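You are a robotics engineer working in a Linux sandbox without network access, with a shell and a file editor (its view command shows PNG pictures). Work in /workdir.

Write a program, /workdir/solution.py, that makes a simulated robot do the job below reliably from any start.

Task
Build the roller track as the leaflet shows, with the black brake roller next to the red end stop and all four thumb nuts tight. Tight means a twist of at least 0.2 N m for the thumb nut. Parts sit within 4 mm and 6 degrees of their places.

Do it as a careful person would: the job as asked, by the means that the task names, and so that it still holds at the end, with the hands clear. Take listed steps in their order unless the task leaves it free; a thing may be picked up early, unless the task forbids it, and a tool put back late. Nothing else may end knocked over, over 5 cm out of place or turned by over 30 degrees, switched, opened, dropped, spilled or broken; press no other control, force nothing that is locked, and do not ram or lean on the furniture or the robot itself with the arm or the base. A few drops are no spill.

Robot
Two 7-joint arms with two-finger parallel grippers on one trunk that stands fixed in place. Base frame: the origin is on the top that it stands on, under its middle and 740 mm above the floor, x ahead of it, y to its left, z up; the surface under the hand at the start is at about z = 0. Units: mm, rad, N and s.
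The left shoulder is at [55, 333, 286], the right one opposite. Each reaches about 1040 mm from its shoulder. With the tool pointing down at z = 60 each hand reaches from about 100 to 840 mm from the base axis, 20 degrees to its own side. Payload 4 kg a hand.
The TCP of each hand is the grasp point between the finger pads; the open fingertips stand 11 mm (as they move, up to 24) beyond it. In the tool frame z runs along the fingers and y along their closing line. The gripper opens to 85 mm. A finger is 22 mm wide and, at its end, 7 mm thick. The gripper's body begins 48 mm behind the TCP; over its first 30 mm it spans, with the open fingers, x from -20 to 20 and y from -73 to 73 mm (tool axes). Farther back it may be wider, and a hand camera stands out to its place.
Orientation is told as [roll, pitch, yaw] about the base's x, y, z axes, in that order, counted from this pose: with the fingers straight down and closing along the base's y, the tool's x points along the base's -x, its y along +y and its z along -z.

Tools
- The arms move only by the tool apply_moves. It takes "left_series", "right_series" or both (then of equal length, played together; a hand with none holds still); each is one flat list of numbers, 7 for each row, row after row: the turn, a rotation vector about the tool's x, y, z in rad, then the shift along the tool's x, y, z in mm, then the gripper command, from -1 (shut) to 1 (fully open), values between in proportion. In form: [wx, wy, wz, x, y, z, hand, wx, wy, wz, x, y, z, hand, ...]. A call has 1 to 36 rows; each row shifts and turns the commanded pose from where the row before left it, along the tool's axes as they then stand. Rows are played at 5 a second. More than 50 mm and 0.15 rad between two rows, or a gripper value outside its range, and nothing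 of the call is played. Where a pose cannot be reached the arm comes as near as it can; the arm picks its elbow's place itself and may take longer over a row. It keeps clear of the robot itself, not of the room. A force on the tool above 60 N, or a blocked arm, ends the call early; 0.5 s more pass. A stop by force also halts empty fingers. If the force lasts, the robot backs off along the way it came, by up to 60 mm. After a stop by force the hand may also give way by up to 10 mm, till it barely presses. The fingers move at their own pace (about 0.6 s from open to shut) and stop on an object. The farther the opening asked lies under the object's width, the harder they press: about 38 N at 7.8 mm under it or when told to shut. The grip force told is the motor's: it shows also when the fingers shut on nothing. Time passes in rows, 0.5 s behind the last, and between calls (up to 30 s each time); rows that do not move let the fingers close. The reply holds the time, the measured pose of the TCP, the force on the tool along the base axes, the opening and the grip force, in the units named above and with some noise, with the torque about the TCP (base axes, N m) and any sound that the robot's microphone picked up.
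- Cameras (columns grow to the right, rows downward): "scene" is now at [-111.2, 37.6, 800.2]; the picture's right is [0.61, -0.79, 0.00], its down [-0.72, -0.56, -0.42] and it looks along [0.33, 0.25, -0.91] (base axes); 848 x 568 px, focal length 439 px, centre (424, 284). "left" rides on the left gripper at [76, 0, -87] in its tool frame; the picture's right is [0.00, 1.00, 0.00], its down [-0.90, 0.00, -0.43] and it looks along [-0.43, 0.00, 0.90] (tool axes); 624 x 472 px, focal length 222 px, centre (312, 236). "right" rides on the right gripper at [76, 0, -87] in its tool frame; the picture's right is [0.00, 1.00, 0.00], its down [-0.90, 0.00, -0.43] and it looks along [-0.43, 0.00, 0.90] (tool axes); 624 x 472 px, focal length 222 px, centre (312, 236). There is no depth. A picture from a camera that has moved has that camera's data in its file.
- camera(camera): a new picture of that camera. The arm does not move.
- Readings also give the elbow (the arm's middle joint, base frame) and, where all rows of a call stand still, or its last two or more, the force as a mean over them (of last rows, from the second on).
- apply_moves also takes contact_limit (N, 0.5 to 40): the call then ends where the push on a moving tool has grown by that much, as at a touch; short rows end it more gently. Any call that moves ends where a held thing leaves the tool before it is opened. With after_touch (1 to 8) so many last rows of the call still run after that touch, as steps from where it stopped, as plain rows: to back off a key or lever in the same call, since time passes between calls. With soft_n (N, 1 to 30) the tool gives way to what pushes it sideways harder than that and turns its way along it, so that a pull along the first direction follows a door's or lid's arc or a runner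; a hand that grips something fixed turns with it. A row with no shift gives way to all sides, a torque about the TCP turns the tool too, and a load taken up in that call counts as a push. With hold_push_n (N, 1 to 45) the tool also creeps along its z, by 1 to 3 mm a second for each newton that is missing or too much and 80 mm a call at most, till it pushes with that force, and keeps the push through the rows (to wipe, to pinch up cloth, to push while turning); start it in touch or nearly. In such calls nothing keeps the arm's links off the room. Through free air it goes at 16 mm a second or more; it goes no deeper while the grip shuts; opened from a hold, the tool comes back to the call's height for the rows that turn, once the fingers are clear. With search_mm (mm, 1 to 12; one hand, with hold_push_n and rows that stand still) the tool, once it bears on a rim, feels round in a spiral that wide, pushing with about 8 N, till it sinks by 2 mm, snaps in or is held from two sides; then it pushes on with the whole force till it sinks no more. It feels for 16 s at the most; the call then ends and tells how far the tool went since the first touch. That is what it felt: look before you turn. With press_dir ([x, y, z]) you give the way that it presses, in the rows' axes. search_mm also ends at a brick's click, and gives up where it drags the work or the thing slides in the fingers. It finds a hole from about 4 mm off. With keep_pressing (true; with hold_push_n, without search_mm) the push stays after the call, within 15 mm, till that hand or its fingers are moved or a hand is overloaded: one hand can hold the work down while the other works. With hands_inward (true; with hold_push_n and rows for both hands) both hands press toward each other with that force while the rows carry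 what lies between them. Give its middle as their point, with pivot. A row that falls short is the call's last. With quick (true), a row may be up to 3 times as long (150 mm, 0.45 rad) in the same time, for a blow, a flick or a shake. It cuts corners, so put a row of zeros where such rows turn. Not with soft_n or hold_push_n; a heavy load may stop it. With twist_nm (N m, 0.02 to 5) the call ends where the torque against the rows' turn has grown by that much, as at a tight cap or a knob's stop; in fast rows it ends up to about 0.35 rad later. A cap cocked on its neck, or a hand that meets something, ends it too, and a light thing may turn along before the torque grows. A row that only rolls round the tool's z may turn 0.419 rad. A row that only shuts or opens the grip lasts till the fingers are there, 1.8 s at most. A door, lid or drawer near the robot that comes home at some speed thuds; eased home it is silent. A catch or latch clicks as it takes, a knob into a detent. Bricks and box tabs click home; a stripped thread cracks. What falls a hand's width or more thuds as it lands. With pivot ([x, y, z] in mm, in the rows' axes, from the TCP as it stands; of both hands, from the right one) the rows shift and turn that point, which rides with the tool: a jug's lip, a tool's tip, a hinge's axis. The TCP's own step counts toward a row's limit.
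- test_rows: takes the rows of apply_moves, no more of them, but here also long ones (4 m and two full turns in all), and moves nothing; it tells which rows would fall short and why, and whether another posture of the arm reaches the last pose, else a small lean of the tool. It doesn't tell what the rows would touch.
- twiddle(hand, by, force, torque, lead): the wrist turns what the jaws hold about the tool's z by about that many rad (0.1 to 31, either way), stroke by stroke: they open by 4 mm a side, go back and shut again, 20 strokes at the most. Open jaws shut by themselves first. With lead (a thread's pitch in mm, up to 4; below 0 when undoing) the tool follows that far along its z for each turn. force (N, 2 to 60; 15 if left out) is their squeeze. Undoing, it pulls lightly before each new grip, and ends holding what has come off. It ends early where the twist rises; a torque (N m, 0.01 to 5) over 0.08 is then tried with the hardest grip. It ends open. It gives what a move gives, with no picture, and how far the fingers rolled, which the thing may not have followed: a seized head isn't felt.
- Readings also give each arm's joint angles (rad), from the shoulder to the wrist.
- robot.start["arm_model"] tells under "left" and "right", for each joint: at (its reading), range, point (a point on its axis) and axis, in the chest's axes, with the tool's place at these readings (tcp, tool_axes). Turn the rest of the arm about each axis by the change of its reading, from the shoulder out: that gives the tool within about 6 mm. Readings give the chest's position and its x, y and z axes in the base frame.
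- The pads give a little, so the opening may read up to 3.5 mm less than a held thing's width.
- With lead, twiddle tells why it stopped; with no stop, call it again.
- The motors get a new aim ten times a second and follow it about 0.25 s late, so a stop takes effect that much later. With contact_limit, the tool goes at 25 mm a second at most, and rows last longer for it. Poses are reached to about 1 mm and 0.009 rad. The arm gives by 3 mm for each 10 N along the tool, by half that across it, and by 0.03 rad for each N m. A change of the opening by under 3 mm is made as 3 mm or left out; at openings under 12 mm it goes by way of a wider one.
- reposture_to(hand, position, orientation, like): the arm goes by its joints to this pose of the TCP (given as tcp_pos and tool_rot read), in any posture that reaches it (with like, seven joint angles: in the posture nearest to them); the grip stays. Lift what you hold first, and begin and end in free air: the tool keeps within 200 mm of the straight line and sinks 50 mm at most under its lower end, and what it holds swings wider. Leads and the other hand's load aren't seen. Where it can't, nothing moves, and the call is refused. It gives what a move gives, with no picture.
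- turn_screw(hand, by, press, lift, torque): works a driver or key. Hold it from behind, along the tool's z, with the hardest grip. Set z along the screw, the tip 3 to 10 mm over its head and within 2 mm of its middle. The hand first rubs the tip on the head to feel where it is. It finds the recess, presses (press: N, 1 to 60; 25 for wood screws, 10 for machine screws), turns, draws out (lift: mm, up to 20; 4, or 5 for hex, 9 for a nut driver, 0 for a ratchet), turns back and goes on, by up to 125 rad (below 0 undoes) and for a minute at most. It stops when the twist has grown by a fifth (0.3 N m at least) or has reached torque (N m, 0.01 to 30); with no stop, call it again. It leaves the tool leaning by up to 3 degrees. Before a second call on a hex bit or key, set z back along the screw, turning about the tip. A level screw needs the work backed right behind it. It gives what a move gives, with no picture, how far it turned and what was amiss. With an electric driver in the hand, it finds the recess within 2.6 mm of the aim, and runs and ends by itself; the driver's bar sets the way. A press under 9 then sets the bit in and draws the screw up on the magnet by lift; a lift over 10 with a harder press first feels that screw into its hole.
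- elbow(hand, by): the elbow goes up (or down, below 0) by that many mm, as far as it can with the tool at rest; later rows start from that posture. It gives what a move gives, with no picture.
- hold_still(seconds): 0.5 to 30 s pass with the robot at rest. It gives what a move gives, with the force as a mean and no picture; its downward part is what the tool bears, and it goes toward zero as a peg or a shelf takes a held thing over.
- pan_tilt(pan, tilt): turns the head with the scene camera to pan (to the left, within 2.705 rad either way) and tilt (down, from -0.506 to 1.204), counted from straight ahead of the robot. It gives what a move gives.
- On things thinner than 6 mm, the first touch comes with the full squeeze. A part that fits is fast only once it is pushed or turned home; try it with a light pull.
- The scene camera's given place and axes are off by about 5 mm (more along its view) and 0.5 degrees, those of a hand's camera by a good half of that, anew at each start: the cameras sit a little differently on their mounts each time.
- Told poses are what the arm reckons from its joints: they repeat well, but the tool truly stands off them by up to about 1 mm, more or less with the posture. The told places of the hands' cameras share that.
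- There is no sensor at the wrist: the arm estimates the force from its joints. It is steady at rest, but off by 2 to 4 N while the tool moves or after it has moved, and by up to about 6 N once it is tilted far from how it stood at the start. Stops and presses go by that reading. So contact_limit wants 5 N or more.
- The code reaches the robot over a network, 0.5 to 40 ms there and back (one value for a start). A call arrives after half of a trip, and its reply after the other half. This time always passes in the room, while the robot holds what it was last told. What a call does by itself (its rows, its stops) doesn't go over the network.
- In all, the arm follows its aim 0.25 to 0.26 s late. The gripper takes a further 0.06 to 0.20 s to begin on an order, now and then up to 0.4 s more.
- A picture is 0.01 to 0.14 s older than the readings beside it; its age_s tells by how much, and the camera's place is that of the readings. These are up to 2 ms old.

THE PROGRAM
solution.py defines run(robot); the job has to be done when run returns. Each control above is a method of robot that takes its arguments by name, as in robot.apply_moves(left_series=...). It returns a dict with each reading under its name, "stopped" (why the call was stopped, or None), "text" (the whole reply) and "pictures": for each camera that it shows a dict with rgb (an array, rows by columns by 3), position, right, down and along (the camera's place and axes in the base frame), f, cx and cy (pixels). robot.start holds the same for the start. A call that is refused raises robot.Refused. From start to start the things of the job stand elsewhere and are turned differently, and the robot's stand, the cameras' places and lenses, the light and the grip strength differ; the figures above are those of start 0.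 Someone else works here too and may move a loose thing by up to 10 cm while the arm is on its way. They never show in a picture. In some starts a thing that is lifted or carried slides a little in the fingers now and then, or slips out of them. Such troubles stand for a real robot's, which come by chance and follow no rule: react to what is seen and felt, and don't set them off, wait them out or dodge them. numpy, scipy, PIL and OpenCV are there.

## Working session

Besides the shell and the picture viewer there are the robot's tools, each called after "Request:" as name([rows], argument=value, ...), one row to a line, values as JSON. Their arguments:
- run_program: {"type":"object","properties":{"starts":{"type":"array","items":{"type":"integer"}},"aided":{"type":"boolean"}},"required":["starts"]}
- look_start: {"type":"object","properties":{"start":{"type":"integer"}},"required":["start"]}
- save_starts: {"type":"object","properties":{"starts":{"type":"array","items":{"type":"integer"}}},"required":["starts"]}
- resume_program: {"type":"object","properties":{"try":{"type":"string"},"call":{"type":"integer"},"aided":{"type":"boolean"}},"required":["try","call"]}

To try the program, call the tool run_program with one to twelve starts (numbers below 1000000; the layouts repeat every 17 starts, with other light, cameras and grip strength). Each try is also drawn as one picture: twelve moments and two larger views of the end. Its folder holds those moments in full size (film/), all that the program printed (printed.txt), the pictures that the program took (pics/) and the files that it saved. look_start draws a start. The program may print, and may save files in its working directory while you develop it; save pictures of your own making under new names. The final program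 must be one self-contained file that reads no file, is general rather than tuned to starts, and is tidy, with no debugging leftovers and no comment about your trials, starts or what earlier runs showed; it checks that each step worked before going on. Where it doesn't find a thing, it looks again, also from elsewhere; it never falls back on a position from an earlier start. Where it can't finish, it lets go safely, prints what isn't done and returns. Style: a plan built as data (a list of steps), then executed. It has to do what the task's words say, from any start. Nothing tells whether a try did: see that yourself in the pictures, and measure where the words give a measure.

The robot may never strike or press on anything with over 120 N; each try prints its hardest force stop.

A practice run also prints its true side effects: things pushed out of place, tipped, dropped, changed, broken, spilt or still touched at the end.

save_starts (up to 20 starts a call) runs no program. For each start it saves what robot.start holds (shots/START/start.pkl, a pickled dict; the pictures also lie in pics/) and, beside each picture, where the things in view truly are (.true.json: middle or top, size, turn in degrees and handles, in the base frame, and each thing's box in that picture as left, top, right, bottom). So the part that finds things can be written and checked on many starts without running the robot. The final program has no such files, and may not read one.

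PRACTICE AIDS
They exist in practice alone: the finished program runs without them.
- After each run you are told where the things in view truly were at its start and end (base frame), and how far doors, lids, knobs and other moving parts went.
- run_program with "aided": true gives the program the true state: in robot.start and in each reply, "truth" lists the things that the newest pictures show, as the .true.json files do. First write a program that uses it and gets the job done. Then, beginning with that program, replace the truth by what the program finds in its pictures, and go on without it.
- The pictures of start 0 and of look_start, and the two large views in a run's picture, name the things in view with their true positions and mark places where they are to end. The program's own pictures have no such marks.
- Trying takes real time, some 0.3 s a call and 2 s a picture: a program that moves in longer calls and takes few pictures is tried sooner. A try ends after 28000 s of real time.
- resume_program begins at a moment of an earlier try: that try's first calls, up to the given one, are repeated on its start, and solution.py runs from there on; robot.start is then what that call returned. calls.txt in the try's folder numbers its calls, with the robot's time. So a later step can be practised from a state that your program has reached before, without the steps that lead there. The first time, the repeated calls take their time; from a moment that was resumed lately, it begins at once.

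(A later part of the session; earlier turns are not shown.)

```bash
cd /workdir; cat src/10_base.py src/15_shapes.py src/20_view.py
```

```text
"""Build the roller track: rollers, brake roller, end stop, guide rails and thumb nuts.

The frame is found in the pictures and serves to calibrate each hand's camera. Each part is then
measured where it lies, again in the fingers, and once more in its place. Units: mm, rad, N.
"""
from collections import defaultdict, deque
from contextlib import suppress
from dataclasses import dataclass, replace
from functools import cached_property
from itertools import islice, product

import cv2
import numpy as np
from scipy.sparse.csgraph import dijkstra
from scipy.spatial.transform import Rotation

HANDS = ("left", "right")
UP = np.array([0.0, 0.0, 1.0])
TOOL_DOWN = np.diag([-1.0, 1.0, -1.0])


class Trouble(Exception):
    """A step did not work out."""


# ---------------------------------------------------------------- poses

def turn(vector):
    return cv2.Rodrigues(np.asarray(vector, float))[0]


def turn_vector(matrix):
    return Rotation.from_matrix(matrix).as_rotvec()


def wrap(angle):
    return (angle + np.pi) % (2 * np.pi) - np.pi


def pose(position, rotation=np.eye(3)):
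    matrix = np.eye(4)
    matrix[:3, :3], matrix[:3, 3] = rotation, position
    return matrix


def flat_pose(x, y, z, yaw=0.0):
    return pose([x, y, z], turn(UP * yaw))


def pitched(angle):
    return pose([0, 0, 0], turn([0, angle, 0]))


def tool_pose(x, y, z, yaw, lean=0.0):
    """Fingers down. The camera's side is opposite to yaw; lean swings it over the fingers."""
    return pose([x, y, z], turn(UP * yaw) @ turn([0, lean, 0]) @ TOOL_DOWN)


def inverse(matrix):
    return pose(-matrix[:3, :3].T @ matrix[:3, 3], matrix[:3, :3].T)


def apply(matrix, points):
    return np.asarray(points, float) @ matrix[:3, :3].T + matrix[:3, 3]


def nudge(step):
    """The pose of a shift and a turn, given as six numbers."""
    return pose(step[:3], turn(step[3:6]))


def raised(matrix, by):
    return pose(UP * by) @ matrix


def heading(matrix):
    """Direction of the pose's x axis in plan."""
    return np.arctan2(matrix[1, 0], matrix[0, 0])


def tool_yaw(matrix):
    return np.arctan2(-matrix[..., 0, 1], matrix[..., 1, 1])


def apart(a, b):
    """Distance of two poses in plan."""
    return np.hypot(*(a[:2, 3] - b[:2, 3]))


def angle_between(a, b):
    return np.linalg.norm(turn_vector(a[:3, :3].T @ b[:3, :3]))


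def ride(poses, points):
    """The points as each of several poses carries them."""
    return points @ np.swapaxes(poses[:, :3, :3], 1, 2) + poses[:, None, :3, 3]


# ---------------------------------------------------------------- the kit (mm)

def box(x0, x1, y0, y1, z0, z1):
    return np.array([[x, y, z] for x in (x0, x1) for y in (y0, y1) for z in (z0, z1)], float)


def rod(radius, start, end, axis):
    """Corners of a cylinder along the x (0) or z (2) axis."""
    angles = np.linspace(0, 2 * np.pi, 32, endpoint=False)
    rim = radius * np.stack([np.cos(angles), np.sin(angles)], 1)
    return np.vstack([np.insert(rim, axis, at, 1) for at in (start, end)])


def grid(xs, ys, zs):
    return np.array([[x, y, z] for x in xs for y in ys for z in zs], float)


# The frame's x runs toward the end stop; its origin is on the table.
BAR_Y, BAR_TOP, BAR_END = 69.0, 40.0, 169.5
SLOTS = (-125.0, -75.0, -25.0, 25.0, 75.0, 115.0)
STUD_X, STUD_Y, STUD_TOP = 152.0, 68.0, 62.0
STUDS = [(x, y) for x in (-STUD_X, STUD_X) for y in (-STUD_Y, STUD_Y)]
TEETH = list(zip([-BAR_END] + [x + 5.2 for x in SLOTS], [x - 5.2 for x in SLOTS] + [BAR_END]))
FRAME_TOPS = [box(x0, x1, y - 10, y + 10, BAR_TOP, BAR_TOP)[::2]
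              for x0, x1 in TEETH for y in (-BAR_Y, BAR_Y)]
FRAME_BLOCKS = [*[box(-BAR_END, BAR_END, y - 10, y + 10, 0, BAR_TOP) for y in (-BAR_Y, BAR_Y)],
                *[box(x - 12, x + 12, -BAR_Y, BAR_Y, 0, 8) for x in (-155, 155)],
                *[box(x - 12, x + 12, y - 9, y + 9, 0, 6) for x in (-98, 98) for y in (-88, 88)],
                *[box(x - 8, x + 8, y - 8, y + 8, 0, STUD_TOP) for x, y in STUDS]]


def frame_model(_):
    return [("metal", FRAME_TOPS, [])]


def stud_model(_):
    shank = np.vstack([rod(2.8, 50, STUD_TOP - 3, 2), rod(1.4, STUD_TOP, STUD_TOP, 2)])
    return [("neutral", [shank], [rod(4, 48, 48, 2)])]


@dataclass(frozen=True, eq=False)
class Part:
    """A kind of part in one way of lying. Its origin is its middle, its x runs along it and its z is up."""
    name: str
    colour: str
    solids: list         # what shows of it in that colour
    half: tuple          # half length, width and height of its body
    levels: tuple        # heights of its middle where it may lie: first on the table, then on the frame
    held_width: float
    opening: float       # of the fingers on their way to it
    tip_level: float     # of the fingertips when they hold it
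    offsets: tuple = (0,)    # of the grip along it, toward the hand's camera; the first is the best
    leans: tuple = (0.0, -0.2, 0.2, -0.4, 0.4)
    symmetry: int = 2        # equal positions in a full turn
    upright: "Part" = None   # if it has fallen over: the kind that it is
    tipped: float = 0.0      # rad by which a nut has fallen over, about its y

    def model(self, eye):
        """(colour, solids, solids that hide them) for a camera at eye, in the part's axes."""
        if self is NUT:
            return [(self.colour, self.solids, [rod(13.4, -8, -4, 2)]), ("brass", [rod(5.55, 8, 8, 2)], [])]
        if self.tipped and apply(pitched(-self.tipped), eye)[2] > 0.4 * np.linalg.norm(eye):
            return [(self.colour, self.solids, []), ("brass", [apply(pitched(self.tipped), rod(5.55, 5, 5, 2))], [])]
        if self in ROLLERS and abs(eye[0]) > self.half[0] + 2:
            face = [rod(14, *[np.copysign(self.half[0], eye[0])] * 2, 0)]
            return [(self.colour, self.solids, face), ("not_" + self.colour, face, [])]
        return [(self.colour, self.solids, [])]

    @cached_property
    def body(self):
        _, width, height = self.half
        return self.solids + [rod(width, -height, height, 2)] * (self is NUT)

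    @cached_property
    def spheres(self):
        """Rows of x, y, z and radius that cover it."""
        length = 0 if NUT in (self, self.upright) else max(self.half[0] - 8, 62)
        return np.array([[x, 0, 0, max(self.half[1:])] for x in np.linspace(-length, length, int(length / 12) + 2)])

    @cached_property
    def turns(self):
        return np.array([flat_pose(0, 0, 0, 2 * np.pi * k / self.symmetry) for k in range(self.symmetry)])

    def grip(self, offset, lean):
        """The tool's pose in the part's axes."""
        return (tool_pose(-offset, 0, self.tip_level + 6 + 9 * abs(np.sin(lean)), 0, lean)
                @ flat_pose(0, 0, 6 - finger_tip(self.held_width)))

    @cached_property
    def grips(self):
        """All grips that differ, each with its cost."""
        return [(flat_pose(0, 0, 0, yaw) @ self.grip(offset, lean), 0.5 * rank + 2.5 * abs(lean))
                for rank, offset in enumerate(self.offsets) for lean in self.leans
                for yaw in ((0, np.pi) if self.symmetry == 1 else (0,))]


def on_its_side(part, offset):
    """A long part that has fallen over; the fingers take it by its top and its foot."""
    length, width, height = part.half
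    return Part(part.name, part.colour, [apply(ON_SIDE, solid) for solid in part.solids], (length, height, width),
                (width, BAR_TOP + width), 2 * height - 0.5, 2 * height + 14, 2 - width, (offset,),
                symmetry=1, upright=part)


def tipped_nut(angle, level):
    """A nut that has fallen over; its origin is the middle of its knurled wheel, at that level."""
    solids = [apply(pitched(angle), solid) for solid in (rod(13.3, -5, 5, 2), rod(7.5, -11, -5, 2))]
    return replace(NUT, colour="dark", solids=solids, half=(13, 13, level), levels=(level, 40 + level, 15), opening=40,
                   tip_level=max(1.5 - level, -9), leans=(-0.3, -0.45, 0.7), upright=NUT, tipped=angle)


ON_SIDE = nudge([0, 0, 0, np.pi / 2, 0, 0])
ROLLER = Part("track roller", "blue", [rod(13.9, -53.6, 53.6, 0)], (53.6, 14, 14), (20, 32, 48), 28, 33.5, -8)
BRAKE = replace(ROLLER, name="brake roller", colour="black")
ROLLERS = (ROLLER, BRAKE)
STOP = Part("end stop", "red", [box(-55.3, 55.3, -8, 8, -26, 24.7), box(-72, 72, -4, 4, -14, -1.3)],
            (55, 8, 26), (26, 40, 56), 16, 28, 3)
RAIL = Part("guide rail", "yellow",
            [box(-165.3, 165.3, -10.5, 10.5, -16, -8.2), box(-107.6, 107.6, -5.5, 5.5, -9, 15.5)],
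            (165, 10, 16), (16, 56, 72), 12, 24, -4, offsets=(55, 78, 30))
NUT = Part("thumb nut", "nut", [rod(13.4, 8, 8, 2)], (13, 13, 8), (8, 48, 62, 16), 26, 36, -4, symmetry=16)
UPSIDE_DOWN = tipped_nut(np.pi, 5)
FALLEN = [on_its_side(STOP, 30), on_its_side(RAIL, 55), UPSIDE_DOWN, replace(tipped_nut(np.pi / 2, 13.3), symmetry=1)]

# The hand camera in the tool's axes, as it is meant to be mounted.
MOUNT = pose([76.2, 0, -86.5], turn([0, -0.4448, 0]) @ turn([0, 0, np.pi / 2]))
UPPER_ARM, FOREARM, WRIST = 420.8, 314.3, 309.5    # from the shoulder to the elbow, to the wrist, to the TCP


def finger_tip(width):
    """How far the fingertips stand beyond the TCP."""
    return np.sqrt(57.5 ** 2 - (width / 2 - 5.7) ** 2) - 33


def gripper_solids(width):
    half, tip = width / 2, finger_tip(width)
    solids = [box(-38, 38, -22, 22, -80, -66), box(-30, 30, -38, 38, -80, -64)]
    for side in (-1, 1):
        def link(x, y0, y1, z0, z1):
            return box(-x, x, side * y0, side * y1, z0, z1)
        solids += [link(11.5, half - 0.5, half + 8, tip - 38, tip + 0.5),
                   np.vstack([link(14, half, half + 12, tip - 34, tip - 30),
                              link(14, half, half + 32, tip - 57, tip - 46)]),
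                   np.vstack([link(20, half, half + 14, tip - 46, tip - 39), link(20, 6, 22, -78, -76)]),
                   np.vstack([link(14, half + 10, half + 32, tip - 57, tip - 46), link(14, 25, 69, -88, -66)])]
    return solids


def finger_points(width):
    """Points on the underside of the fingers and their links."""
    half, tip = width / 2, finger_tip(width)
    rows = ((11, 0, 0), (11, 7, 0), (6, 15, 6), (11, 7, 16), (14, 12, 30), (14, 22, 38), (14, 32, 46))
    return np.vstack([grid((-x, 0, x), (-half - y, half + y), [tip - z]) for x, y, z in rows])


def hand_spheres(width):
    """Rows of x, y, z and radius that cover the gripper, its camera and the wrist."""
    half, tip = width / 2, finger_tip(width)
    rows = [[0, 0, -z, 47] for z in range(100, 320, 40)] + [[80, 0, -97, 28], [48, 0, -112, 30]]
    for side in (-1, 1):
        rows += [[0, side * (half + 4), tip - 9, 12], [0, side * (half + 4), tip - 28, 12],
                 [0, side * (half + 15), tip - 51, 19], [0, side * 46, -76, 23], [45, side * 18, -165, 34]]
    return np.array(rows, float)


# ---------------------------------------------------------------- pictures

HUES = {"blue": (-1, 0, 1), "not_blue": (1, 0, -1), "yellow": (1, 0, -1), "red": (1, -1, 0)}


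def ramp(value, low, high):
    return np.clip((value - low) / (high - low), 0, 1)


class View:
    """A picture with its camera's pose and with colour maps that take the green mat as reference."""

    def __init__(self, picture, tcp=None, width=None, mount=MOUNT):
        """A hand's picture comes with the TCP's position, the opening and the camera's true mount."""
        axes = Rotation.from_matrix(np.stack([picture[name] for name in ("right", "down", "along")], 1))
        self.camera, self.tool, self.width = pose(picture["position"], axes.as_matrix()), None, width
        if tcp is not None:
            self.tool = pose(tcp, axes.as_matrix() @ MOUNT[:3, :3].T)
            self.camera = self.tool @ mount
        self.focal = picture["f"]
        self.centre = np.array([picture["cx"], picture["cy"]]) - 0.5
        self.rgb = np.asarray(picture["rgb"], np.float32)
        self.shape = self.rgb.shape[:2]
        self.sights = [self]  # with any picture from beside it that adds depth
        self.found = {}       # part: where it lies in this picture
        self.outdated = []    # places that a later picture has shown

    def project(self, points, camera=None):
        local = apply(inverse(self.camera if camera is None else camera), points)
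        return self.centre + self.focal * local[..., :2] / np.maximum(local[..., 2:], 1e-3)

    def on_level(self, pixels, z):
        plane = (np.asarray(pixels, float) - self.centre) / self.focal
        ray = np.concatenate([plane, np.ones_like(plane[..., :1])], -1) @ self.camera[:3, :3].T
        return self.camera[:3, 3] + ray * (z - self.camera[2, 3]) / np.minimum(ray[..., 2:], -1e-3)

    @staticmethod
    def sample(image, pixels):
        """Bilinear values at an array (rows, columns, 2) of pixels; zero outside the picture."""
        pixels = np.clip(pixels, -9, 9999).astype(np.float32)
        return cv2.remap(image, pixels[..., 0], pixels[..., 1], cv2.INTER_LINEAR)

    def values(self, image, points):
        return self.sample(image, self.project(points)[None])[0]

    @cached_property
    def smooth(self):
        return cv2.GaussianBlur(self.rgb, (0, 0), 0.7)

    @cached_property
    def tones(self):
        """Logarithmic redness, blueness and brightness; all three are zero on the mat."""
        log = np.log(self.smooth + 4)
        tones = np.stack([log[..., 0] - log[..., 1], log[..., 2] - log[..., 1], log[..., 1]], -1)
        few = tones[::3, ::3].reshape(-1, 3)
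        mat = np.array([-0.29, -0.12, 4.7])
        for spread in ([0.13, 0.13, 1.0], [0.06, 0.06, 0.8], [0.05, 0.05, 0.7]):
            near = (np.abs(few - mat) < spread).all(1)
            if near.sum() > 200:
                mat = np.median(few[near], 0)
        return np.moveaxis(tones - mat.astype(np.float32), -1, 0)

    @cached_property
    def free(self):
        """One where the gripper does not hide the scene."""
        free = np.ones(self.shape, np.float32)
        if self.tool is not None:
            for solid in gripper_solids(self.width):
                hull = cv2.convexHull(self.project(apply(self.tool, solid)).astype(np.float32))
                cv2.fillConvexPoly(free, np.round(hull).astype(np.int32), 0)
        return free

    @cached_property
    def mat(self):
        red, blue, light = self.tones
        return ramp(np.hypot(red, blue), 0.19, 0.11) * ramp(light, -1.6, -1.2)

    @cached_property
    def neutral(self):
        red, blue, _ = self.tones
        return ramp(np.hypot(red - 0.24, blue - 0.16), 0.21, 0.12)

    @cached_property
    def metal(self):
        return self.neutral * ramp(self.tones[2], -0.7, -0.4)

    @cached_property
    def black(self):
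        return self.neutral * ramp(self.tones[2], -0.15, -0.5)

    @cached_property
    def yellow(self):
        red, blue, _ = self.tones
        return ramp(blue, -0.2, -0.5) * ramp(red, 0.85, 0.65) * ramp(red, 0.1, 0.25)

    @cached_property
    def red(self):
        return ramp(self.tones[0], 0.6, 0.9)

    @cached_property
    def blue(self):
        return ramp(self.tones[1], 0.33, 0.5) * ramp(self.tones[0], 0.3, 0.15)

    @cached_property
    def nut(self):
        return self.neutral * ramp(self.tones[2], 0.5, 0.1)

    @cached_property
    def dark(self):
        """All of a nut: its shaded faces take on the mat's hue."""
        return np.maximum(self.black, ramp(self.tones[2], -0.85, -1.15) * (1 - self.red) * (1 - self.blue))

    @cached_property
    def brass(self):
        red, blue, light = self.tones
        return ramp(blue - 0.3 * ramp(light, 0.3, 0.7), 0.02, -0.2) * ramp(red, 0.15, 0.3)

    def colour(self, name):
        return 1 - getattr(self, name[4:]) if name.startswith("not_") else getattr(self, name)

    @staticmethod
    def contrast(name, inside, outside):
        """Strength of an edge of that colour. Strong colours go by hue alone, which shadows don't mislead."""
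        if name not in HUES:
            return np.linalg.norm(inside - outside, axis=-1)
        return np.maximum((inside - outside) @ HUES[name], 0)
```

```bash
cd /workdir; cat src/45_room.py src/50_arm.py
```

```text
# ---------------------------------------------------------------- what stands in the way

LEAFLET_TOP = 265.0


def outside(*gaps):
    """Distance from a block, given the gaps to its faces; below zero within it."""
    return np.linalg.norm(np.maximum(gaps, 0), axis=0) + np.minimum(np.max(gaps, 0), 0)


class Room:
    """Tall things that hands and loads keep clear of, and the cells where the mat is bare."""

    def __init__(self, shoulders):
        self.posts = np.array([[*shoulder[:2], 52.0] for shoulder in shoulders] + [[10.0, 0.0, 55.0]])
        self.wall = self.leaflet = None    # the x of each points away from the robot
        self.bare = np.zeros(TABLE.points.shape[:2], np.float32)

    def note(self, view):
        """Mat that a view shows is bare; right under a hand's camera, what is not mat is taken."""
        mat = TABLE.show(view, view.mat, 0)
        if view.tool is not None:
            eye = view.camera[:3, 3]
            below = np.linalg.norm(TABLE.points[..., :2] - eye[:2], axis=2) < 0.75 * eye[2]
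            self.bare[below & (TABLE.show(view, np.ones(view.shape, np.float32), 0) > 0.99)] = 0
        self.bare = np.maximum(self.bare, mat)

    def find_wall(self, frame):
        """The wall runs along the frame, at the far edge of the mat."""
        back = heading(frame) + np.pi / 2
        if np.cos(back) < 0:
            back = wrap(back + np.pi)
        depth = apply(inverse(flat_pose(0, 0, 0, back)), TABLE.points[self.bare > 0.8])[:, 0]
        wall = flat_pose(0, 0, 0, back) @ flat_pose(np.percentile(depth, 99.7), 0, 0)
        self.wall = wall @ flat_pose(0, apply(inverse(wall), frame[:3, 3])[1], 0)

    def to_wall(self, points):
        return -apply(inverse(self.wall), points)[..., 0]

    def distance(self, points):
        """To the nearest tall thing. Beside this workplace, the whole strip along the wall counts as tall."""
        gaps = [np.hypot(points[..., 0] - x, points[..., 1] - y) - radius for x, y, radius in self.posts]
        x, y, z = np.moveaxis(apply(inverse(self.wall), points), -1, 0)
        gaps += [-x, outside(-x - 315, 650 - np.abs(y), z - LEAFLET_TOP)]
        x, y, z = np.moveaxis(apply(inverse(self.leaflet), points), -1, 0)
        section = np.maximum(0.342 * z + 0.94 * (np.abs(x - 96) - 96), z - LEAFLET_TOP)
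        return np.min(gaps + [outside(section, np.abs(y) - 210)], 0)

    def clearance(self, tools, spheres):
        """For each tool pose, the least gap between the spheres that ride on it and anything tall."""
        return (self.distance(ride(tools, spheres[:, :3])) - spheres[:, 3]).min(1)

    def is_bare(self, points):
        return TABLE.values(self.bare, points) > 0.4

    def overhang(self, tool):
        """How much of a leaning hand's body would be low over something."""
        spheres = hand_spheres(40)
        centres = apply(tool, spheres[:, :3])
        low = centres[(centres[:, 2] - spheres[:, 3] < 85) & (spheres[:, 2] < -70)]
        return (~self.is_bare(low[:, None] + rod(35, 0, 0, 2)[:32:4])).sum() / 8


# ---------------------------------------------------------------- arms

def between(a, b, step=40.0, angle=0.13):
    """Poses along the straight way from a to b, without a."""
    spin = turn_vector(a[:3, :3].T @ b[:3, :3])
    shift = b[:3, 3] - a[:3, 3]
    count = int(max(1, np.ceil(np.linalg.norm(shift) / step), np.ceil(np.linalg.norm(spin) / angle)))
    return [pose(a[:3, 3] + shift * k / count, a[:3, :3] @ turn(spin * k / count)) for k in range(1, count + 1)]


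def row_count(a, b):
    """How many rows lead from one polar place to another; see Arm.polar."""
    radius, bearing, z, spin, roll, pitch = np.moveaxis(b - a, -1, 0)
    shift = np.sqrt(radius ** 2 + (bearing * np.maximum(a[..., 0], b[..., 0])) ** 2 + z ** 2)
    return np.maximum(shift / 45, np.sqrt((bearing + spin) ** 2 + roll ** 2 + pitch ** 2) / 0.135)


def polar_line(a, b, density=1.0):
    return np.linspace(a, b, int(np.ceil(row_count(a, b) * density + 1e-6)) + 1)[1:]


class Arm:
    """One arm: its commanded pose, its readings and its camera."""

    def __init__(self, robot, name, readings):
        self.robot, self.name, self.readings = robot, name, readings
        self.side = 1 if name == "left" else -1
        axis = np.array([*robot.start["arm_model"][name]["point"][0][:2], 0.0])
        self.shoulder = axis + robot.start["chest position"]
        self.aim, self.opening, self.mount = self.tool, 85.0, MOUNT
        self.first_view = View(robot.start["pictures"][name], self.reading("tcp_pos"), self.width)
        self.load = None      # (part, its pose in the tool's axes)
        self.parked = False

    def reading(self, key):
        return self.readings[f"{self.name}_{key}"]

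    @property
    def tool(self):
        rotation = Rotation.from_euler("xyz", self.reading("tool_rot")).as_matrix()
        return pose(self.reading("tcp_pos"), rotation @ TOOL_DOWN)

    @property
    def width(self):
        return self.reading("width")

    @property
    def spheres(self):
        if self.load is None:
            return hand_spheres(self.opening)
        return loaded_spheres(*self.load)

    @property
    def is_wound_up(self):
        return np.abs(self.reading("joint angles"))[[0, 2, 4]].max() > 2.3

    def holds(self, part):
        return abs(self.width - part.held_width) < 3.5 and self.reading("finger_force") > 8

    def series(self, poses, start, openings=None):
        rows = []
        for goal, opening in zip(poses, openings or [self.opening] * len(poses)):
            step = inverse(start) @ goal
            rows += [*turn_vector(step[:3, :3]), *step[:3, 3], np.clip(opening / 42.5 - 1, -1, 1)]
            start = goal
        return {f"{self.name}_series": [float(value) for value in rows]}

    def play(self, poses, openings=None, **options):
        """Pass through the poses, one a row. Returns why the arm stopped early, if it did."""
        for first in range(0, len(poses), 36):
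            rows = slice(first, first + 36)
            series = self.series(poses[rows], self.aim, openings and openings[rows])
            self.readings.update(self.robot.apply_moves(**series, **options))
            self.aim, last = self.tool, poses[rows][-1]
            if self.readings["stopped"]:
                return self.readings["stopped"]
            if "out of reach" in self.readings["text"]:
                if np.linalg.norm((self.aim - last)[:3, 3]) > 15 or angle_between(self.aim, last) > 0.1:
                    return "out of reach"
            elif "hold_push_n" not in options:
                self.aim = last
        return None

    def follow(self, poses):
        """Move through free air."""
        stopped = self.play(poses)
        if stopped:
            raise Trouble(stopped)

    def line(self, goal, step=30.0):
        self.follow(between(self.aim, goal, step))

    def ease(self, goal):
        """Move gently, until the hand meets something."""
        return self.play(between(self.aim, goal, 5.0), contact_limit=12)

    def lower(self, z):
        return self.ease(raised(self.aim, z - self.tool[2, 3]))

    def is_caught(self):
        """Pull the load up gently, to feel whether something holds it."""
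        return bool(self.ease(raised(self.aim, 12)))

    def sink(self, z):
        """Lower the load to a height; where it meets a rim, press and feel round for the way in."""
        self.lower(z - 2)
        for search in ({}, {"search_mm": 4}):
            if self.tool[2, 3] > z + 3 and self.holds(self.load[0]):
                self.press([self.aim] * 4, **search)

    def press(self, poses, **options):
        self.play(poses, hold_push_n=8, press_dir=(-self.aim[2, :3]).tolist(), **options)

    def jiggle(self):
        """Press a long load down and sway it a little, so that neither end stays hung up."""
        sways = [(0, 0), (2, 0), (0, 0.012), (-2, 0), (0, -0.012), (0, 0)]
        self.press([self.aim @ flat_pose(0, shift, 0, yaw) for shift, yaw in sways for _ in range(2)])

    def reach_down(self, z):
        """Lower the open fingers to a height. Where they wedge beside a neighbour, they spread to make room."""
        for _ in range(3):
            self.lower(z)
            if self.tool[2, 3] < z + 3:
                return
            self.play([self.aim] * 2, [self.opening + 6, self.opening])
        raise Trouble("the fingers came down on something")

    def grip(self, opening):
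        self.opening = opening
        self.play([self.aim])

    def settle(self, goal, near, points=((-20, 0, 20), (20, 0, 20))):
        """Go to a pose in free air until points that ride on the tool are near enough in plan."""
        self.line(goal)
        for attempt in range(7):
            off = np.linalg.norm((apply(self.tool, points) - apply(goal, points))[:, :2], axis=1).max()
            if off < near * (1 + attempt / 6):
                return
            target = self.aim @ inverse(self.tool) @ goal    # the joints only answer to steps of some size
            self.follow(between(self.aim, target @ nudge([0, 0, -3, 0.015, 0.015, 0.025])) + [target] * 2)
        if off > 3:
            raise Trouble("the hand did not come to its place")

    def look(self):
        picture = self.robot.camera(camera=self.name)["pictures"][self.name]
        return View(picture, self.reading("tcp_pos"), self.width, self.mount)

    def sees(self, tools, points):
        """For each tool pose, the share of the points that the hand's camera would show."""
        view = self.first_view
        local = ride(np.linalg.inv(tools @ self.mount), points)
        return view.sample(view.free, view.project(local, np.eye(4))).mean(1)

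    # Around its shoulder the hand is placed by radius, bearing, height, yaw from the bearing, and two tilts.
    def polar(self, tools):
        x, y = (tools[:, :2, 3] - self.shoulder[:2]).T
        bearing, yaw = np.arctan2(y, x), tool_yaw(tools)
        tilt = turn_vector(Rotation.from_rotvec(np.outer(-yaw, UP)).as_matrix() @ tools[:, :3, :3] @ TOOL_DOWN)
        return np.column_stack([np.hypot(x, y), bearing, tools[:, 2, 3], (yaw - bearing) % (2 * np.pi), tilt[:, :2]])

    def polar_now(self):
        place = self.polar(self.aim[None])[0]
        by_wrist = np.pi - self.side * self.reading("joint angles")[6]
        place[3] = by_wrist + wrap(place[3] - by_wrist)
        return place

    def from_polar(self, places):
        radius, bearing, z, spin, roll, pitch = np.asarray(places, float).T
        rotation = Rotation.from_rotvec(np.outer(bearing + spin, UP)) \
            * Rotation.from_rotvec(np.column_stack([roll, pitch, 0 * z]))
        tools = np.tile(np.eye(4), (len(z), 1, 1))
        tools[:, :3, :3] = rotation.as_matrix() @ TOOL_DOWN
        tools[:, :2, 3] = self.shoulder[:2] + np.column_stack([np.cos(bearing), np.sin(bearing)]) * radius[:, None]
        tools[:, 2, 3] = z
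        return tools

    def unwind(self):
        """Bring the joints back to their usual posture, high over the table."""
        self.play(between(self.aim, raised(self.aim, max(0, 380 - self.aim[2, 3]))))
        bearing = self.polar_now()[1]
        tool = self.from_polar([[380, bearing, 400, np.pi, 0, 0]])[0]
        self.readings.update(self.robot.reposture_to(
            hand=self.name, position=tool[:3, 3].tolist(), orientation=[0.0, 0.0, float(tool_yaw(tool))],
            like=[float(-self.side * bearing), 0.3, 0.0, 1.3, 0.0, 1.5, 0.0]))
        self.aim = self.tool

    def leeway(self, tools):
        """How far each pose lies within the arm's range: one or more is comfortable, below zero is out."""
        wrist = tools[:, :3, 3] - WRIST * tools[:, :3, 2] - self.shoulder
        to_other_arm = np.hypot(wrist[:, 0], wrist[:, 1] + 2 * self.shoulder[1])
        reach, bearing = np.linalg.norm(wrist, axis=1), np.arctan2(wrist[:, 1], wrist[:, 0])
        spin = (tool_yaw(tools) - bearing) % (2 * np.pi)
        upright = np.arctan2(np.hypot(*wrist[:, :2].T), wrist[:, 2]) - np.arccos(np.minimum(
            (UPPER_ARM ** 2 + reach ** 2 - FOREARM ** 2) / (2 * UPPER_ARM * reach), 1))
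        return np.min([np.maximum(upright / 0.2, 0.1), (reach - 256) / 60, (724 - reach) / 60,
                       (np.hypot(*wrist[:, :2].T) - 160) / 60, (to_other_arm - 175) / 70,
                       (np.pi - 0.2 - np.abs(spin - np.pi)) / 0.6, (2.7 - np.abs(bearing)) / 0.3], 0)

    def can_pass(self, poses, later=False):
        """Ask the robot whether the hand can go through these poses; later, the other arm will be elsewhere."""
        places = np.vstack([self.polar_now(), self.polar(np.array(poses))])
        way = np.vstack([polar_line(a, b, 0.3) for a, b in zip(places, places[1:])])[:36]
        try:
            text = self.robot.test_rows(**self.series(self.from_polar(way), self.aim))["text"]
        except self.robot.Refused:
            return True
        return "fall short" not in text or later and "the other arm" in text


class Wrench:
    """A hand that turns a nut clockwise, stroke by stroke, within a range of yaws."""

    def __init__(self, arm, centre, lean, low, high):
        self.arm, self.centre, self.lean = arm, centre, lean
        self.low, self.span, self.middle = low, high - low, (low + high) / 2
        self.yaw = np.clip(self.middle + wrap(tool_yaw(arm.aim) - self.middle), low, high)

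    def tool(self, yaw):
        return flat_pose(*self.centre, yaw) @ NUT.grip(0, self.lean)

    def roll(self, start, end, fast=True):
        step = 0.4 if fast and not self.lean else 0.14
        return [self.tool(yaw) for yaw in np.linspace(start, end, int(abs(end - start) / step) + 2)]

    def put_on(self, nut):
        self.centre = np.array([*nut[:2, 3], self.centre[2]])
        self.arm.settle(raised(self.tool(self.yaw), 24), 1.0)
        self.arm.reach_down(self.tool(self.yaw)[2, 3])
        self.arm.aim = self.arm.tool

    def take_hold(self, angle):
        """Open, turn back far enough for a stroke of up to that angle, and shut. Returns where the stroke ends."""
        arm, angle = self.arm, min(angle, self.span)
        start = self.yaw if self.yaw - self.low > min(angle, 1.5) else self.middle + angle / 2
        back = self.roll(self.yaw, start)
        arm.opening = NUT.opening
        arm.follow([arm.aim] + between(arm.aim, back[0]) + back[1:])
        if apart(arm.tool, back[-1]) > 6:
            raise Trouble("the fingers caught on something")
        arm.aim = arm.tool    # letting go shifts the hand a little, so each grip starts from the measured pose
        onto = between(arm.aim, back[-1])
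        stopped = arm.play(onto + onto[-1:], [NUT.opening] * len(onto) + [0])
        if stopped or not arm.holds(NUT):
            raise Trouble(stopped or "the fingers did not get the nut")
        arm.opening, self.yaw = 0, start
        return max(self.low, start - angle)

    def turn(self, angle):
        """One stroke of up to that angle. Returns how far the fingers went."""
        end = self.take_hold(angle)
        self.arm.follow(self.roll(self.yaw, end)[1:])
        angle, self.yaw = self.yaw - end, end
        return angle

    def meets_resistance(self):
        """Whether the nut resists with nearly all the twist that the pads can give. The wrist errs, so strokes vote."""
        stops = misses = 0
        while stops < 3 and misses < 2:
            end = self.take_hold(1.2)
            twist = max(0.2, 0.05 + 0.009 * self.arm.reading("finger_force"))
            stopped = self.arm.play(self.roll(self.yaw, end, fast=False)[1:], twist_nm=twist)
            if stopped and "torque grew" not in stopped:
                raise Trouble(stopped)
            self.yaw = end + wrap(tool_yaw(self.arm.tool) - end)
            stops, misses = stops + bool(stopped), misses + (not stopped)
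        return misses < 2


# ---------------------------------------------------------------- ways and grips

def loaded_spheres(part, hold):
    load = np.column_stack([apply(hold, part.spheres[:, :3]), part.spheres[:, 3]])
    return np.vstack([hand_spheres(part.held_width), load])


def effort(arm, room, tools, spheres):
    """Cost of each pose: zero where it is easy, infinite where it is out of reach or touches something tall."""
    leeway, gap = arm.leeway(tools), room.clearance(tools, spheres)
    body = spheres[spheres[:, 2] < -70]
    gap[(ride(tools, body[:, :3])[..., 2] - body[:, 3]).min(1) < 12] = 0    # it would come too near the table
    cost = ramp(leeway, 1, 0) ** 2 + 2 * ramp(gap, 40, 0) ** 2
    return np.where((leeway > 0) & (gap > 4), cost, np.inf)


def over_frame(arm, frame, places):
    """For each pair of polar places, the share of the way between them that leads over the frame or close by it."""
    shares = np.linspace(0.05, 0.95, 10)[:, None, None, None]
    radius, bearing = np.moveaxis(places[:, None, :2] * (1 - shares) + places[:, :2] * shares, -1, 0)
    points = arm.shoulder + radius[..., None] * np.stack([np.cos(bearing), np.sin(bearing), 0 * bearing], -1)
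    x, y, _ = np.moveaxis(np.abs(apply(inverse(frame), points)), -1, 0)
    return ramp(outside(x - BAR_END, y - BAR_Y - 10), 70, 10).mean(0)


def route(arm, room, frame, start, goal):
    """Poses along a short, low way between two polar places that keeps clear of everything tall.

    A nut goes round the frame where it can: it would be hard to get out from between the rollers."""
    with_nut = arm.load is not None and arm.load[0] is NUT
    ends, spheres = np.array([start, goal]), arm.spheres
    gaps, leeway = room.clearance(arm.from_polar(ends), spheres), arm.leeway(arm.from_polar(ends)).min()

    def allowed(places):
        tools = arm.from_polar(places)
        needed = np.minimum((gaps + 6 * row_count(places[:, None], ends)).min(1), 30) - 2
        return (room.clearance(tools, spheres) > needed) & (arm.leeway(tools) > min(leeway, 0) - 0.05)

    random = np.random.default_rng(0)
    for count in (400, 800) if with_nut else (0, 80, 400):
        vias = start + random.random((count, 6)) * (goal - start)
        vias += random.normal(size=(count, 6)) * [80, 0.25, 0, 0.6, 0, 0]
        vias[::3, 0] = random.uniform(165, 300, len(vias[::3]))
        vias[:, 2] += random.exponential(count / 4, count) * (random.random(count) < 0.5)
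        vias = vias[(np.abs(vias[:, 3] - np.pi) < np.pi) & (vias[:, 2] < 430)]
        nodes = np.vstack([ends, vias[allowed(vias)]]) if count else ends
        extra_height = (nodes[:, None, 2] + nodes[:, 2] - ends[:, 2].sum()).clip(0)
        costs = row_count(nodes[:, None], nodes) + 1.5 + extra_height / 60
        if with_nut:
            costs += 6 * row_count(nodes[:, None], nodes) * over_frame(arm, frame, nodes) + extra_height / 3
        clear = set()
        for _ in range(4 * count + 1):
            lengths, after = dijkstra(costs, indices=1, return_predecessors=True)
            if np.isinf(lengths[0]):
                break
            legs = [(0, after[0])]
            while legs[-1][1] != 1:
                legs.append((legs[-1][1], after[legs[-1][1]]))
            for i, j in set(legs) - clear:
                if allowed(polar_line(nodes[i], nodes[j], 2)).all():
                    clear.add((i, j))
                else:
                    costs[i, j] = costs[j, i] = np.inf
            if clear.issuperset(legs):
                return list(arm.from_polar(np.vstack([polar_line(nodes[i], nodes[j]) for i, j in legs])))
    raise Trouble("no clear way for the arm")
```

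```bash
cd /workdir; sed -n 1,400p src/60_job.py
```

```text
# ---------------------------------------------------------------- the plan

@dataclass(frozen=True, eq=False)
class Step:
    action: str          # a method of Job
    text: str
    part: Part = None
    seat: tuple = None   # x, y, z and yaw of the part in the frame's axes


ACROSS = np.pi / 2
NUT_LOOSE, NUT_TIGHT = 62.0, 56.0    # heights of a nut's middle
PLAN = [
    Step("survey", "find the frame"),
    Step("calibrate", "measure the frame"),
    *[Step("fit", f"fit track roller {k + 1}", ROLLER, (SLOTS[k], 0, 30, ACROSS)) for k in range(4)],
    Step("fit", "fit the brake roller", BRAKE, (SLOTS[4], 0, 30, ACROSS)),
    Step("fit", "fit the end stop", STOP, (SLOTS[5], 0, 40, ACROSS)),
    *[Step("fit", f"fit guide rail {k + 1}", RAIL, (0, y, 56, 0)) for k, y in enumerate((STUD_Y, -STUD_Y))],
    *[Step(action, f"{action} thumb nut {k + 1}", NUT, (*stud, NUT_LOOSE, 0))
      for k, stud in enumerate(STUDS) for action in ("fit", "tighten")],
    Step("inspect", "check the track"),
]
ATTEMPTS = 6
CLEAR = 86.0         # fingertips and loads travel at this height or above
STAND_OFF = flat_pose(0, 0, -70)    # of a hand from a part that the other one holds
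THREAD = 2 * np.pi * (NUT_LOOSE - NUT_TIGHT)    # rad from a nut's first turn to its seat
OVERRUN = 3.0        # rad that the fingers turn beyond that; they slip once the nut is tight


@dataclass
class Piece:
    """A part as a picture shows it."""
    part: Part
    pose: np.ndarray
    quality: float

    def is_at(self, other):
        return overlap(self.part, self.pose, other)


@dataclass
class Move:
    """One way to take a part from where it lies to a goal."""
    cost: float
    arm: Arm
    part: Part
    lying: np.ndarray
    goal: np.ndarray
    grip: np.ndarray      # the tool in the part's axes
    relay: bool = False   # the goal is a spot on the table, on the way to the seat
    sweep: bool = False   # the shut fingers push the part to the goal
    taking: np.ndarray = None    # in the part's axes, the other hand's tool that takes it over at the goal


def above(tool, width):
    """The pose over a grip from which the hand looks and travels."""
    return raised(tool, max(35.0, CLEAR + finger_tip(width) - tool[2, 3]))


def lifted(part, placed):
    """The part at the height at which it is carried."""
    return raised(placed, max(25.0, CLEAR + part.half[2] - placed[2, 3]))


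def levelled(placed):
    return flat_pose(*placed[:3, 3], heading(placed))


def is_in_seat(part, placed, seat):
    """Whether both ends of the part are at those of its seat. The next wrong places lie well beyond the limits."""
    along, across, under, over = {NUT: (4, 4, 9, 9), RAIL: (4.5, 6, 15, 5)}.get(part, (4.5, 4, 6, 6))
    ends = np.outer((-1, 1), [part.half[0] * (part is not NUT), 0, 0])
    found = apply(inverse(seat) @ placed, ends)
    off = found[found[:, 0].argsort()] - ends
    return ((off > [-along, -across, -under]) & (off < [along, across, over])).all()


class Job:
    """What is known of the table, and the actions that the plan names."""

    def __init__(self, robot):
        self.robot = robot
        readings = dict(robot.start)
        self.arms = [Arm(robot, name, readings) for name in HANDS]
        self.arm = None
        self.room = Room([arm.shoulder for arm in self.arms])
        self.views = deque(maxlen=7)
        self.frame = None
        self.fitted = {}    # step: pose of its part
        self.turned = defaultdict(float)    # seat: rad that its nut has been turned
        self.upset = set()  # kinds of parts that have given trouble, and may have fallen over
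        self.move = None    # the one under way
        self.failed = []    # moves that ended in trouble

    # ------------------------------------------------------------ getting about

    def way(self, arm, goal):
        """Poses that rise to the travelling height and lead to a goal."""
        if arm.load is None:
            rise = CLEAR + finger_tip(arm.opening) - arm.aim[2, 3]
        else:
            part, hold = arm.load
            rise = CLEAR - apply(arm.aim @ hold, np.vstack(part.body))[:, 2].min()
        start = arm.polar_now()
        poses = between(arm.aim, raised(arm.aim, rise), 25) + [raised(arm.aim, rise)] if rise > 8 else []
        start[2] += rise * bool(poses)
        poses += route(arm, self.room, self.frame, start, arm.polar(goal[None])[0]) + [goal]
        return [tool for a, b in zip([arm.aim] + poses, poses) for tool in between(a, b, 49, 0.148)]

    def travel(self, arm, goal):
        """Go to a pose. Where the robot is in its own way, step aside, unwind the arm and go on from there."""
        arm.parked = False
        stopped = arm.play(self.way(arm, goal))
        if stopped == "out of reach":
            steps = np.array([pose(shift) @ arm.aim for shift in rod(60, 0, 25, 2)])
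            arm.ease(steps[np.minimum(arm.leeway(steps), self.room.clearance(steps, arm.spheres) / 20).argmax()])
            if arm.is_wound_up:
                arm.unwind()
            arm.follow(self.way(arm, goal))
        elif stopped:
            raise Trouble(stopped)

    def park(self, arm):
        """Put a hand aside, high up on its own side."""
        if arm.parked:
            return
        now = arm.polar_now()
        spots = [(430, bearing, 330) for bearing in (1.0, 1.4, 1.9)] + [(350, bearing, 520) for bearing in (-0.5, -0.2)]
        places = np.array([[radius, arm.side * bearing, z, np.clip(now[3] + change, 1.2, 5.1), 0, 0]
                           for radius, bearing, z in spots for change in (-1, 0, 1)])
        tools = arm.from_polar(places)
        cost = row_count(now, places) + 30 * ramp(self.room.clearance(tools, arm.spheres), 80, 0)
        cost += 100 * (places[:, 2] > 500) + 30 * ramp(np.linalg.norm((tools - self.frame)[:, :2, 3], axis=1), 600, 300)
        for index, place in enumerate(places):
            arc = np.linspace([place[0], now[1], *place[2:]], place, 12)
            cost[index] += 1000 * (self.room.to_wall(arm.from_polar(arc)[:, :3, 3]).min() < 95)
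        self.travel(arm, tools[cost.argmin()])
        if arm.is_wound_up:
            with suppress(self.robot.Refused):
                arm.unwind()
            self.travel(arm, tools[cost.argmin()])
        arm.parked = True

    def other(self, arm):
        return self.arms[arm is self.arms[0]]

    def use(self, arm):
        self.arm = arm
        self.park(self.other(arm))

    def distance_cost(self, arm, tools):
        return row_count(arm.polar_now(), arm.polar(tools)) / 50 + 0.5 * (arm is not self.arm)

    def viewpoint(self, arm, points, height, spins):
        """The best pose to see the points from, with its cost."""
        centre = points.mean(0)
        spots = flat_pose(*centre[:2], height)[None] + np.zeros((81, 1, 1))
        spots[:, :3, 3] += grid(*[np.linspace(-280, 280, 9)] * 2, [0])
        spots[:, :3, :3] = TOOL_DOWN
        places = np.array([[*place[:3], spin, 0, lean] for place in arm.polar(spots)
                           for spin in spins for lean in (-0.35, 0, 0.25)])
        tools = arm.from_polar(places)
        cost = effort(arm, self.room, tools, hand_spheres(85)) + 4 * (1 - arm.sees(tools, points))
        distance = np.linalg.norm(ride(tools, arm.mount[None, :3, 3])[:, 0] - centre, axis=1)
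        cost += distance / min(150, 1.5 * np.abs(points - centre).max() + 1)
        return cost.min(), tools[cost.argmin()]

    # ------------------------------------------------------------ looking

    def keep(self, view):
        self.room.note(view)
        self.views.appendleft(view)
        return view

    def look_from_head(self):
        return self.keep(View(self.robot.camera(camera="scene")["pictures"]["scene"]))

    def look(self, arm, in_depth=False):
        """A picture from a hand; in depth, with a second one from beside it."""
        view, here = arm.look(), arm.aim
        sides = np.array([raised(here, 15) @ flat_pose(0, shift, 0) for shift in (110, -110, 70, -70)])
        costs = effort(arm, self.room, sides, arm.spheres) + [0, 0, 1, 1]
        if in_depth and np.isfinite(costs.min()):
            with suppress(Trouble):
                arm.line(sides[costs.argmin()])
                view.sights.append(arm.look())
            arm.line(here)
        return self.keep(view)

    def look_at(self, centre, size=130, height=215):
        """Show a patch of the table to the hand that sees it best."""
        points = centre * [1, 1, 0] + grid(*[np.linspace(-size, size, 5)] * 2, [20])
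        points = points[self.room.distance(points) > 0]
        options = []
        for arm in self.arms if len(points) else []:
            cost, tool = self.viewpoint(arm, points, height, np.linspace(0.8, 5.5, 6))
            options.append((cost + self.distance_cost(arm, tool[None])[0], arm, tool))
        cost, arm, tool = min(options, key=lambda option: option[0], default=(np.inf, None, None))
        if np.isinf(cost):
            return None
        self.use(arm)
        arm.opening = 85
        with suppress(Trouble):
            self.travel(arm, tool)
        return self.look(arm)

    def pictures(self):
        """The latest pictures of the table, then new ones from all around."""
        yield from list(self.views)
        yield self.look_from_head()
        back = flat_pose(*self.frame[:3, 3], heading(self.room.wall))
        for x, y in ((0, -380), (0, 380), (0, 0), (-200, -300), (-200, 300), (-200, 0), (200, -380),
                     (200, 380), (0, -620), (0, 620), (170, 0)):
            view = self.look_at(apply(back, [x, y, 0]))
            if view is not None:
                yield view

    def built(self, kinds=(*ROLLERS, STOP, RAIL, NUT)):
        """(solids, pose) of the parts on the frame."""
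        return [(step.part.body, placed) for step, placed in self.fitted.items() if step.part in kinds]

    def on_frame(self, placed, half_length=0):
        points = apply(inverse(self.frame) @ placed, grid(np.linspace(-1, 1, 7) * half_length, [0], [0]))
        return (np.abs(points[:, :2]) < [BAR_END + 12, BAR_Y + 22]).all(1).any()

    def in_pocket(self, part, placed):
        """Whether it is a nut that lies low between the ends of the bars, where the fingers have little room."""
        x, y, z = np.abs(apply(inverse(self.frame), placed[:3, 3]))
        return NUT in (part, part.upright) and 130 < x < BAR_END + 15 and y < BAR_Y - 14 and z < 30

    def find(self, part, view):
        """The loose parts of a kind that a picture shows, the surest first."""
        kinds = [part] + [kind for kind in FALLEN if kind.upright is part and part in self.upset]
        for kind in set(kinds) - set(view.found):
            view.found[kind] = [self.measure(kind, view, guess, score)
                                for score, guess in self.search(kind, view) if score > 0.4]
        taken = view.outdated + [placed for step, placed in self.fitted.items() if step.part is part]
        found = []
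        for piece in sorted(sum((view.found[kind] for kind in kinds), []), key=lambda piece: -piece.quality):
            if piece.quality > (0.45 if piece.part.upright else 0.3) and not any(map(piece.is_at, taken)):
                found.append(piece)
                taken.append(piece.pose)
        return found

    def search(self, part, view):
        """Likely places of a part on the mat, within reach of the frame."""
        eye = view.camera[:3, 3]
        window = TABLE if view.tool is None else Window(*eye[:2], *[np.clip(2 * eye[2], 380, 600)] * 2)
        allowed = TABLE.values(cv2.blur(self.room.bare, (41, 41)), window.points) > 0.15
        allowed &= (self.room.distance(window.points) > 0) & window.inside(self.frame, 750, 420)
        if NUT in (part, part.upright):
            places = search_nuts(view) if part is NUT else search_fallen_nuts(view, part.levels[0])
            on_studs = silhouette(view, self.built([NUT]))
            places = [(score, place) for score, place in places if not view.values(on_studs, place[None, :3, 3])[0]]
        else:
            places = search_part(view, part, window, allowed)
        return [(score, place) for score, place in places
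                if window.values(allowed, place[:3, 3]) and np.linalg.norm(place[:2, 3] - eye[:2]) < 2 * eye[2]]

    def measure(self, part, view, guess, score):
        """Fit a part to a likely place, in each way in which it may lie there."""
        ways = [(part.levels[0], 0.0)]
        if view.tool is not None and self.on_frame(guess, part.half[0]):
            ways += [(level, 0.0) for level in part.levels[1:]]
            if len(view.sights) > 1 and part.half[0] > 20:
                ways += product((part.half[2] + 22, part.levels[1] + 10), np.array([-1, 1]) * 18 / part.half[0])
        yaws = [0.0] if part.symmetry > 1 else np.arange(0, 2 * np.pi, np.pi / 4 if part.tipped else np.pi)
        pieces = []
        for (level, tilt), yaw in product(ways, yaws):
            start = flat_pose(*view.on_level(view.project(guess[:3, 3]), level), heading(guess) + yaw) @ pitched(tilt)
            depth, roll, rock = 5 if part in ROLLERS else 0.5, 0.001, 0.001
            if level != part.levels[0]:
                depth, rock = (5, 0.08) if len(view.sights) > 1 else (2, 0.005)
                roll, rock = (0.3, 0.3) if part.tipped else (roll, rock)
            swing = 0.4 if part.tipped else 0.06
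            placed, share = fit(view, part.model, start, [10, 6, depth, roll, rock, swing], (10, 6, 3, 2))
            if RAIL in (part, part.upright) and share > 0.3:
                placed, share = fit(view, part.model, slid(view, part, placed, 75), [4, 2, depth, 0.001, rock, 0.01])
            share *= ramp(filling(view, part, placed), 0.55, 0.8) * (0.6 + 0.4 * score)
            pieces.append(Piece(part, placed, share * (0.92 if part.upright else 1)))
        return max(pieces, key=lambda piece: piece.quality)

    def frame_in(self, view, hidden):
        """The frame's pose as this picture shows it."""
        placed, share = fit(view, frame_model, self.frame, [1.2, 1.2, 0.6, 0.001, 0.001, 0.003], (5, 3, 2), hidden)
        return levelled(placed) if share > 0.3 and apart(placed, self.frame) < 4 else self.frame

    def seat_in(self, view, step, hidden):
        """A step's seat as this picture shows it."""
        if step.part is not NUT:
            return self.frame_in(view, hidden + self.built()) @ flat_pose(*step.seat)
        guess = self.frame @ flat_pose(*step.seat[:2], 0)
        stud, share = fit(view, stud_model, guess, [1.2, 1.2, 0.2, 0, 0, 0], (4, 3, 2), hidden)
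        return raised(stud if share > 0.4 and apart(stud, guess) < 3.5 else guess, step.seat[2])

    def seated(self, step, view):
        """The part's pose, if the picture shows it in its seat."""
        part = step.part
        hidden = self.built({RAIL: (*ROLLERS, STOP, NUT), NUT: ()}.get(part, (RAIL,)))
        if part is NUT:
            seat = raised(self.frame @ flat_pose(*step.seat), -min(self.turned[step.seat], THREAD) / (2 * np.pi))
        else:
            seat = self.seat_in(view, step, [])
        rock = 0.04 if len(view.sights) > 1 else 0.004
        placed, share = fit(view, part.model, seat, [1, 0.7, 2, 0.001, rock, 0.003], (4, 3, 2), hidden)
        rock = rock if part in (RAIL, NUT) else 0.04
        elsewhere, other = fit(view, part.model, seat, [3, 2, 3, 0.001, rock, 0.02], hidden=hidden)
        if other > share + (0.15 if part is RAIL else 0.05):
            placed, share = elsewhere, other
        shown = share > 0.4 and filling(view, part, placed, hidden) > 0.7
        return placed if shown and is_in_seat(part, placed, seat) else None

    # ------------------------------------------------------------ choosing a grip

    def gap_to_track(self, points):
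        """How far points are from the frame and the parts on it; below zero within or under them."""
        blocks = FRAME_BLOCKS + [apply(inverse(self.frame) @ placed, solid)
                                 for solids, placed in self.built() for solid in solids]
        lows, highs = np.array([[block.min(0) - 99 * UP, block.max(0)] for block in blocks]).swapaxes(0, 1)
        local = apply(inverse(self.frame), points)[..., None, :]
        return outside(*np.moveaxis(np.maximum(lows - local, local - highs), -1, 0)).min(-1)

    def crowding(self, part, lying, tools):
        """Cost of fingers that would come down on something beside the part."""
        half, tip = part.opening / 2, finger_tip(part.opening)
        pads = ride(tools, grid((-10, 0, 10), (-half - 7, -half - 3, half + 3, half + 7), [tip]))
        beside = (np.abs(apply(inverse(lying), pads))[..., :2] > np.add(part.half[:2], 6)).any(-1)
        gap = self.gap_to_track(ride(tools, finger_points(part.opening))).min(1)
        return (beside & ~self.room.is_bare(pads)).mean(1) + 2 * ramp(gap, 3, -2) + ramp(gap, 0, -10)

    def moves(self, part, lying, goal, turns=None):
        """All ways to take a part to a goal or to one of its turns, the best first."""
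        turns = part.turns if turns is None else turns
        moves = []
        for arm, (grip, awkward) in product(self.arms, part.grips):
            empty, loaded = hand_spheres(part.opening), loaded_spheres(part, inverse(grip))
            picks, puts = lying @ part.turns @ grip, goal @ turns @ grip
            costs = []
            for tools, placed, spheres in ((picks, lying, empty), (puts, goal, loaded)):
                high = raised(tools, lifted(part, placed)[2, 3] - placed[2, 3])
                costs.append(np.maximum(effort(arm, self.room, tools, empty), effort(arm, self.room, high, spheres)))
            costs[0] += self.distance_cost(arm, picks) + self.crowding(part, lying, picks)
            for failed in self.failed:
                change = np.abs(inverse(failed.lying @ failed.grip) @ picks - np.eye(4))
                costs[0] += 0.7 * (failed.arm is arm) * (change[:, :3] < [0.15, 0.15, 0.15, 12]).all((1, 2))
            carry = row_count(arm.polar(picks)[:, None], arm.polar(puts)) / 40
            total = costs[0][:, None] + costs[1] + carry + awkward
            i, j = np.unravel_index(total.argmin(), total.shape)
            if np.isfinite(total[i, j]):
                moves.append(Move(total[i, j], arm, part, lying @ part.turns[i], goal @ turns[j], grip))
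        return sorted(moves, key=lambda move: move.cost)

    def free_spots(self, part, near, yaws):
        """Places on the bare mat where a part can be laid down, the nearest first."""
        length, width, height = part.half
        footprint = grid(np.arange(-length - 30, length + 31, 6), np.arange(-width - 28, width + 29, 6), [0])
        centres = TABLE.points[::8, ::8].reshape(-1, 3)
        centres = centres[np.linalg.norm(centres - near * [1, 1, 0], axis=1).argsort()]
        for centre, yaw in product(centres[self.room.is_bare(centres)], yaws):
            spot = flat_pose(*centre[:2], height, yaw)
            points = apply(spot, footprint)
            beside_frame = (np.abs(apply(inverse(self.frame), points))[:, :2] > [BAR_END + 5, BAR_Y + 20]).any(1)
            if beside_frame.all() and self.room.is_bare(points).all() and self.room.distance(points).min() > 30:
                yield spot

    def relays(self, part, lying, goal):
        """Ways to a spot on the table from which the part can go on to the goal."""
        yaws = [0.0] if part is NUT else [heading(lying), heading(goal), heading(goal) + ACROSS]
        middle = np.mean([arm.shoulder for arm in self.arms], 0) + [300, 0, 0]
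        moves = []
        for spot in islice(self.free_spots(part, middle, yaws), 0, 90, 3):
            there, onward = self.moves(part, lying, spot), self.moves(part, spot, goal)
            if there and onward:
                moves.append(replace(there[0], cost=there[0].cost + onward[0].cost + 1, relay=True))
        return sorted(moves, key=lambda move: move.cost)

    def exchanges(self, part, lying, _):
        """Ways to take a fallen part to where the other hand can take it by its top."""
        moves = []
        for x, z, yaw, swing in product((270, 330, 390), (140, 200, 280), (0, np.pi), (0, -0.4, 0.4)):
            meeting = flat_pose(x, 0, z, yaw + swing) @ nudge([0, 0, 0, -np.pi / 4, 0, 0])
            for move in self.moves(part, lying, meeting):
                far_end = flat_pose(0, 0, 0, np.pi * (move.grip[0, 3] < 0))
                taking = ON_SIDE @ far_end @ part.upright.grip(part.offsets[0], 0)
                cost = sum(effort(arm, self.room, meeting @ grip @ [np.eye(4), STAND_OFF], hand_spheres(part.opening))
                           for arm, grip in ((move.arm, move.grip), (self.other(move.arm), taking))).max()
                if move.arm.side * np.cos(yaw) > 0 and np.isfinite(cost):
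                    moves.append(replace(move, cost=move.cost + 5 * cost, taking=taking))
        return moves

    def rightings(self, part, lying, _):
        """Ways to set a fallen nut down again, turned toward upright."""
        moves = []
        for spot in islice(self.free_spots(part, lying[:3, 3], [0.0]), 0, 40, 8):
            for yaw in np.arange(0, 2 * np.pi, np.pi / 3):
                goal = flat_pose(*spot[:2, 3], 12, yaw) @ pitched(-min(part.tipped, 1.25))
                for move in self.moves(part, lying, goal, turns=part.turns[:1]):
                    overhang = self.room.overhang(move.lying @ move.grip) + self.room.overhang(goal @ move.grip)
                    moves.append(replace(move, cost=move.cost + 3 * overhang, relay=True))
```

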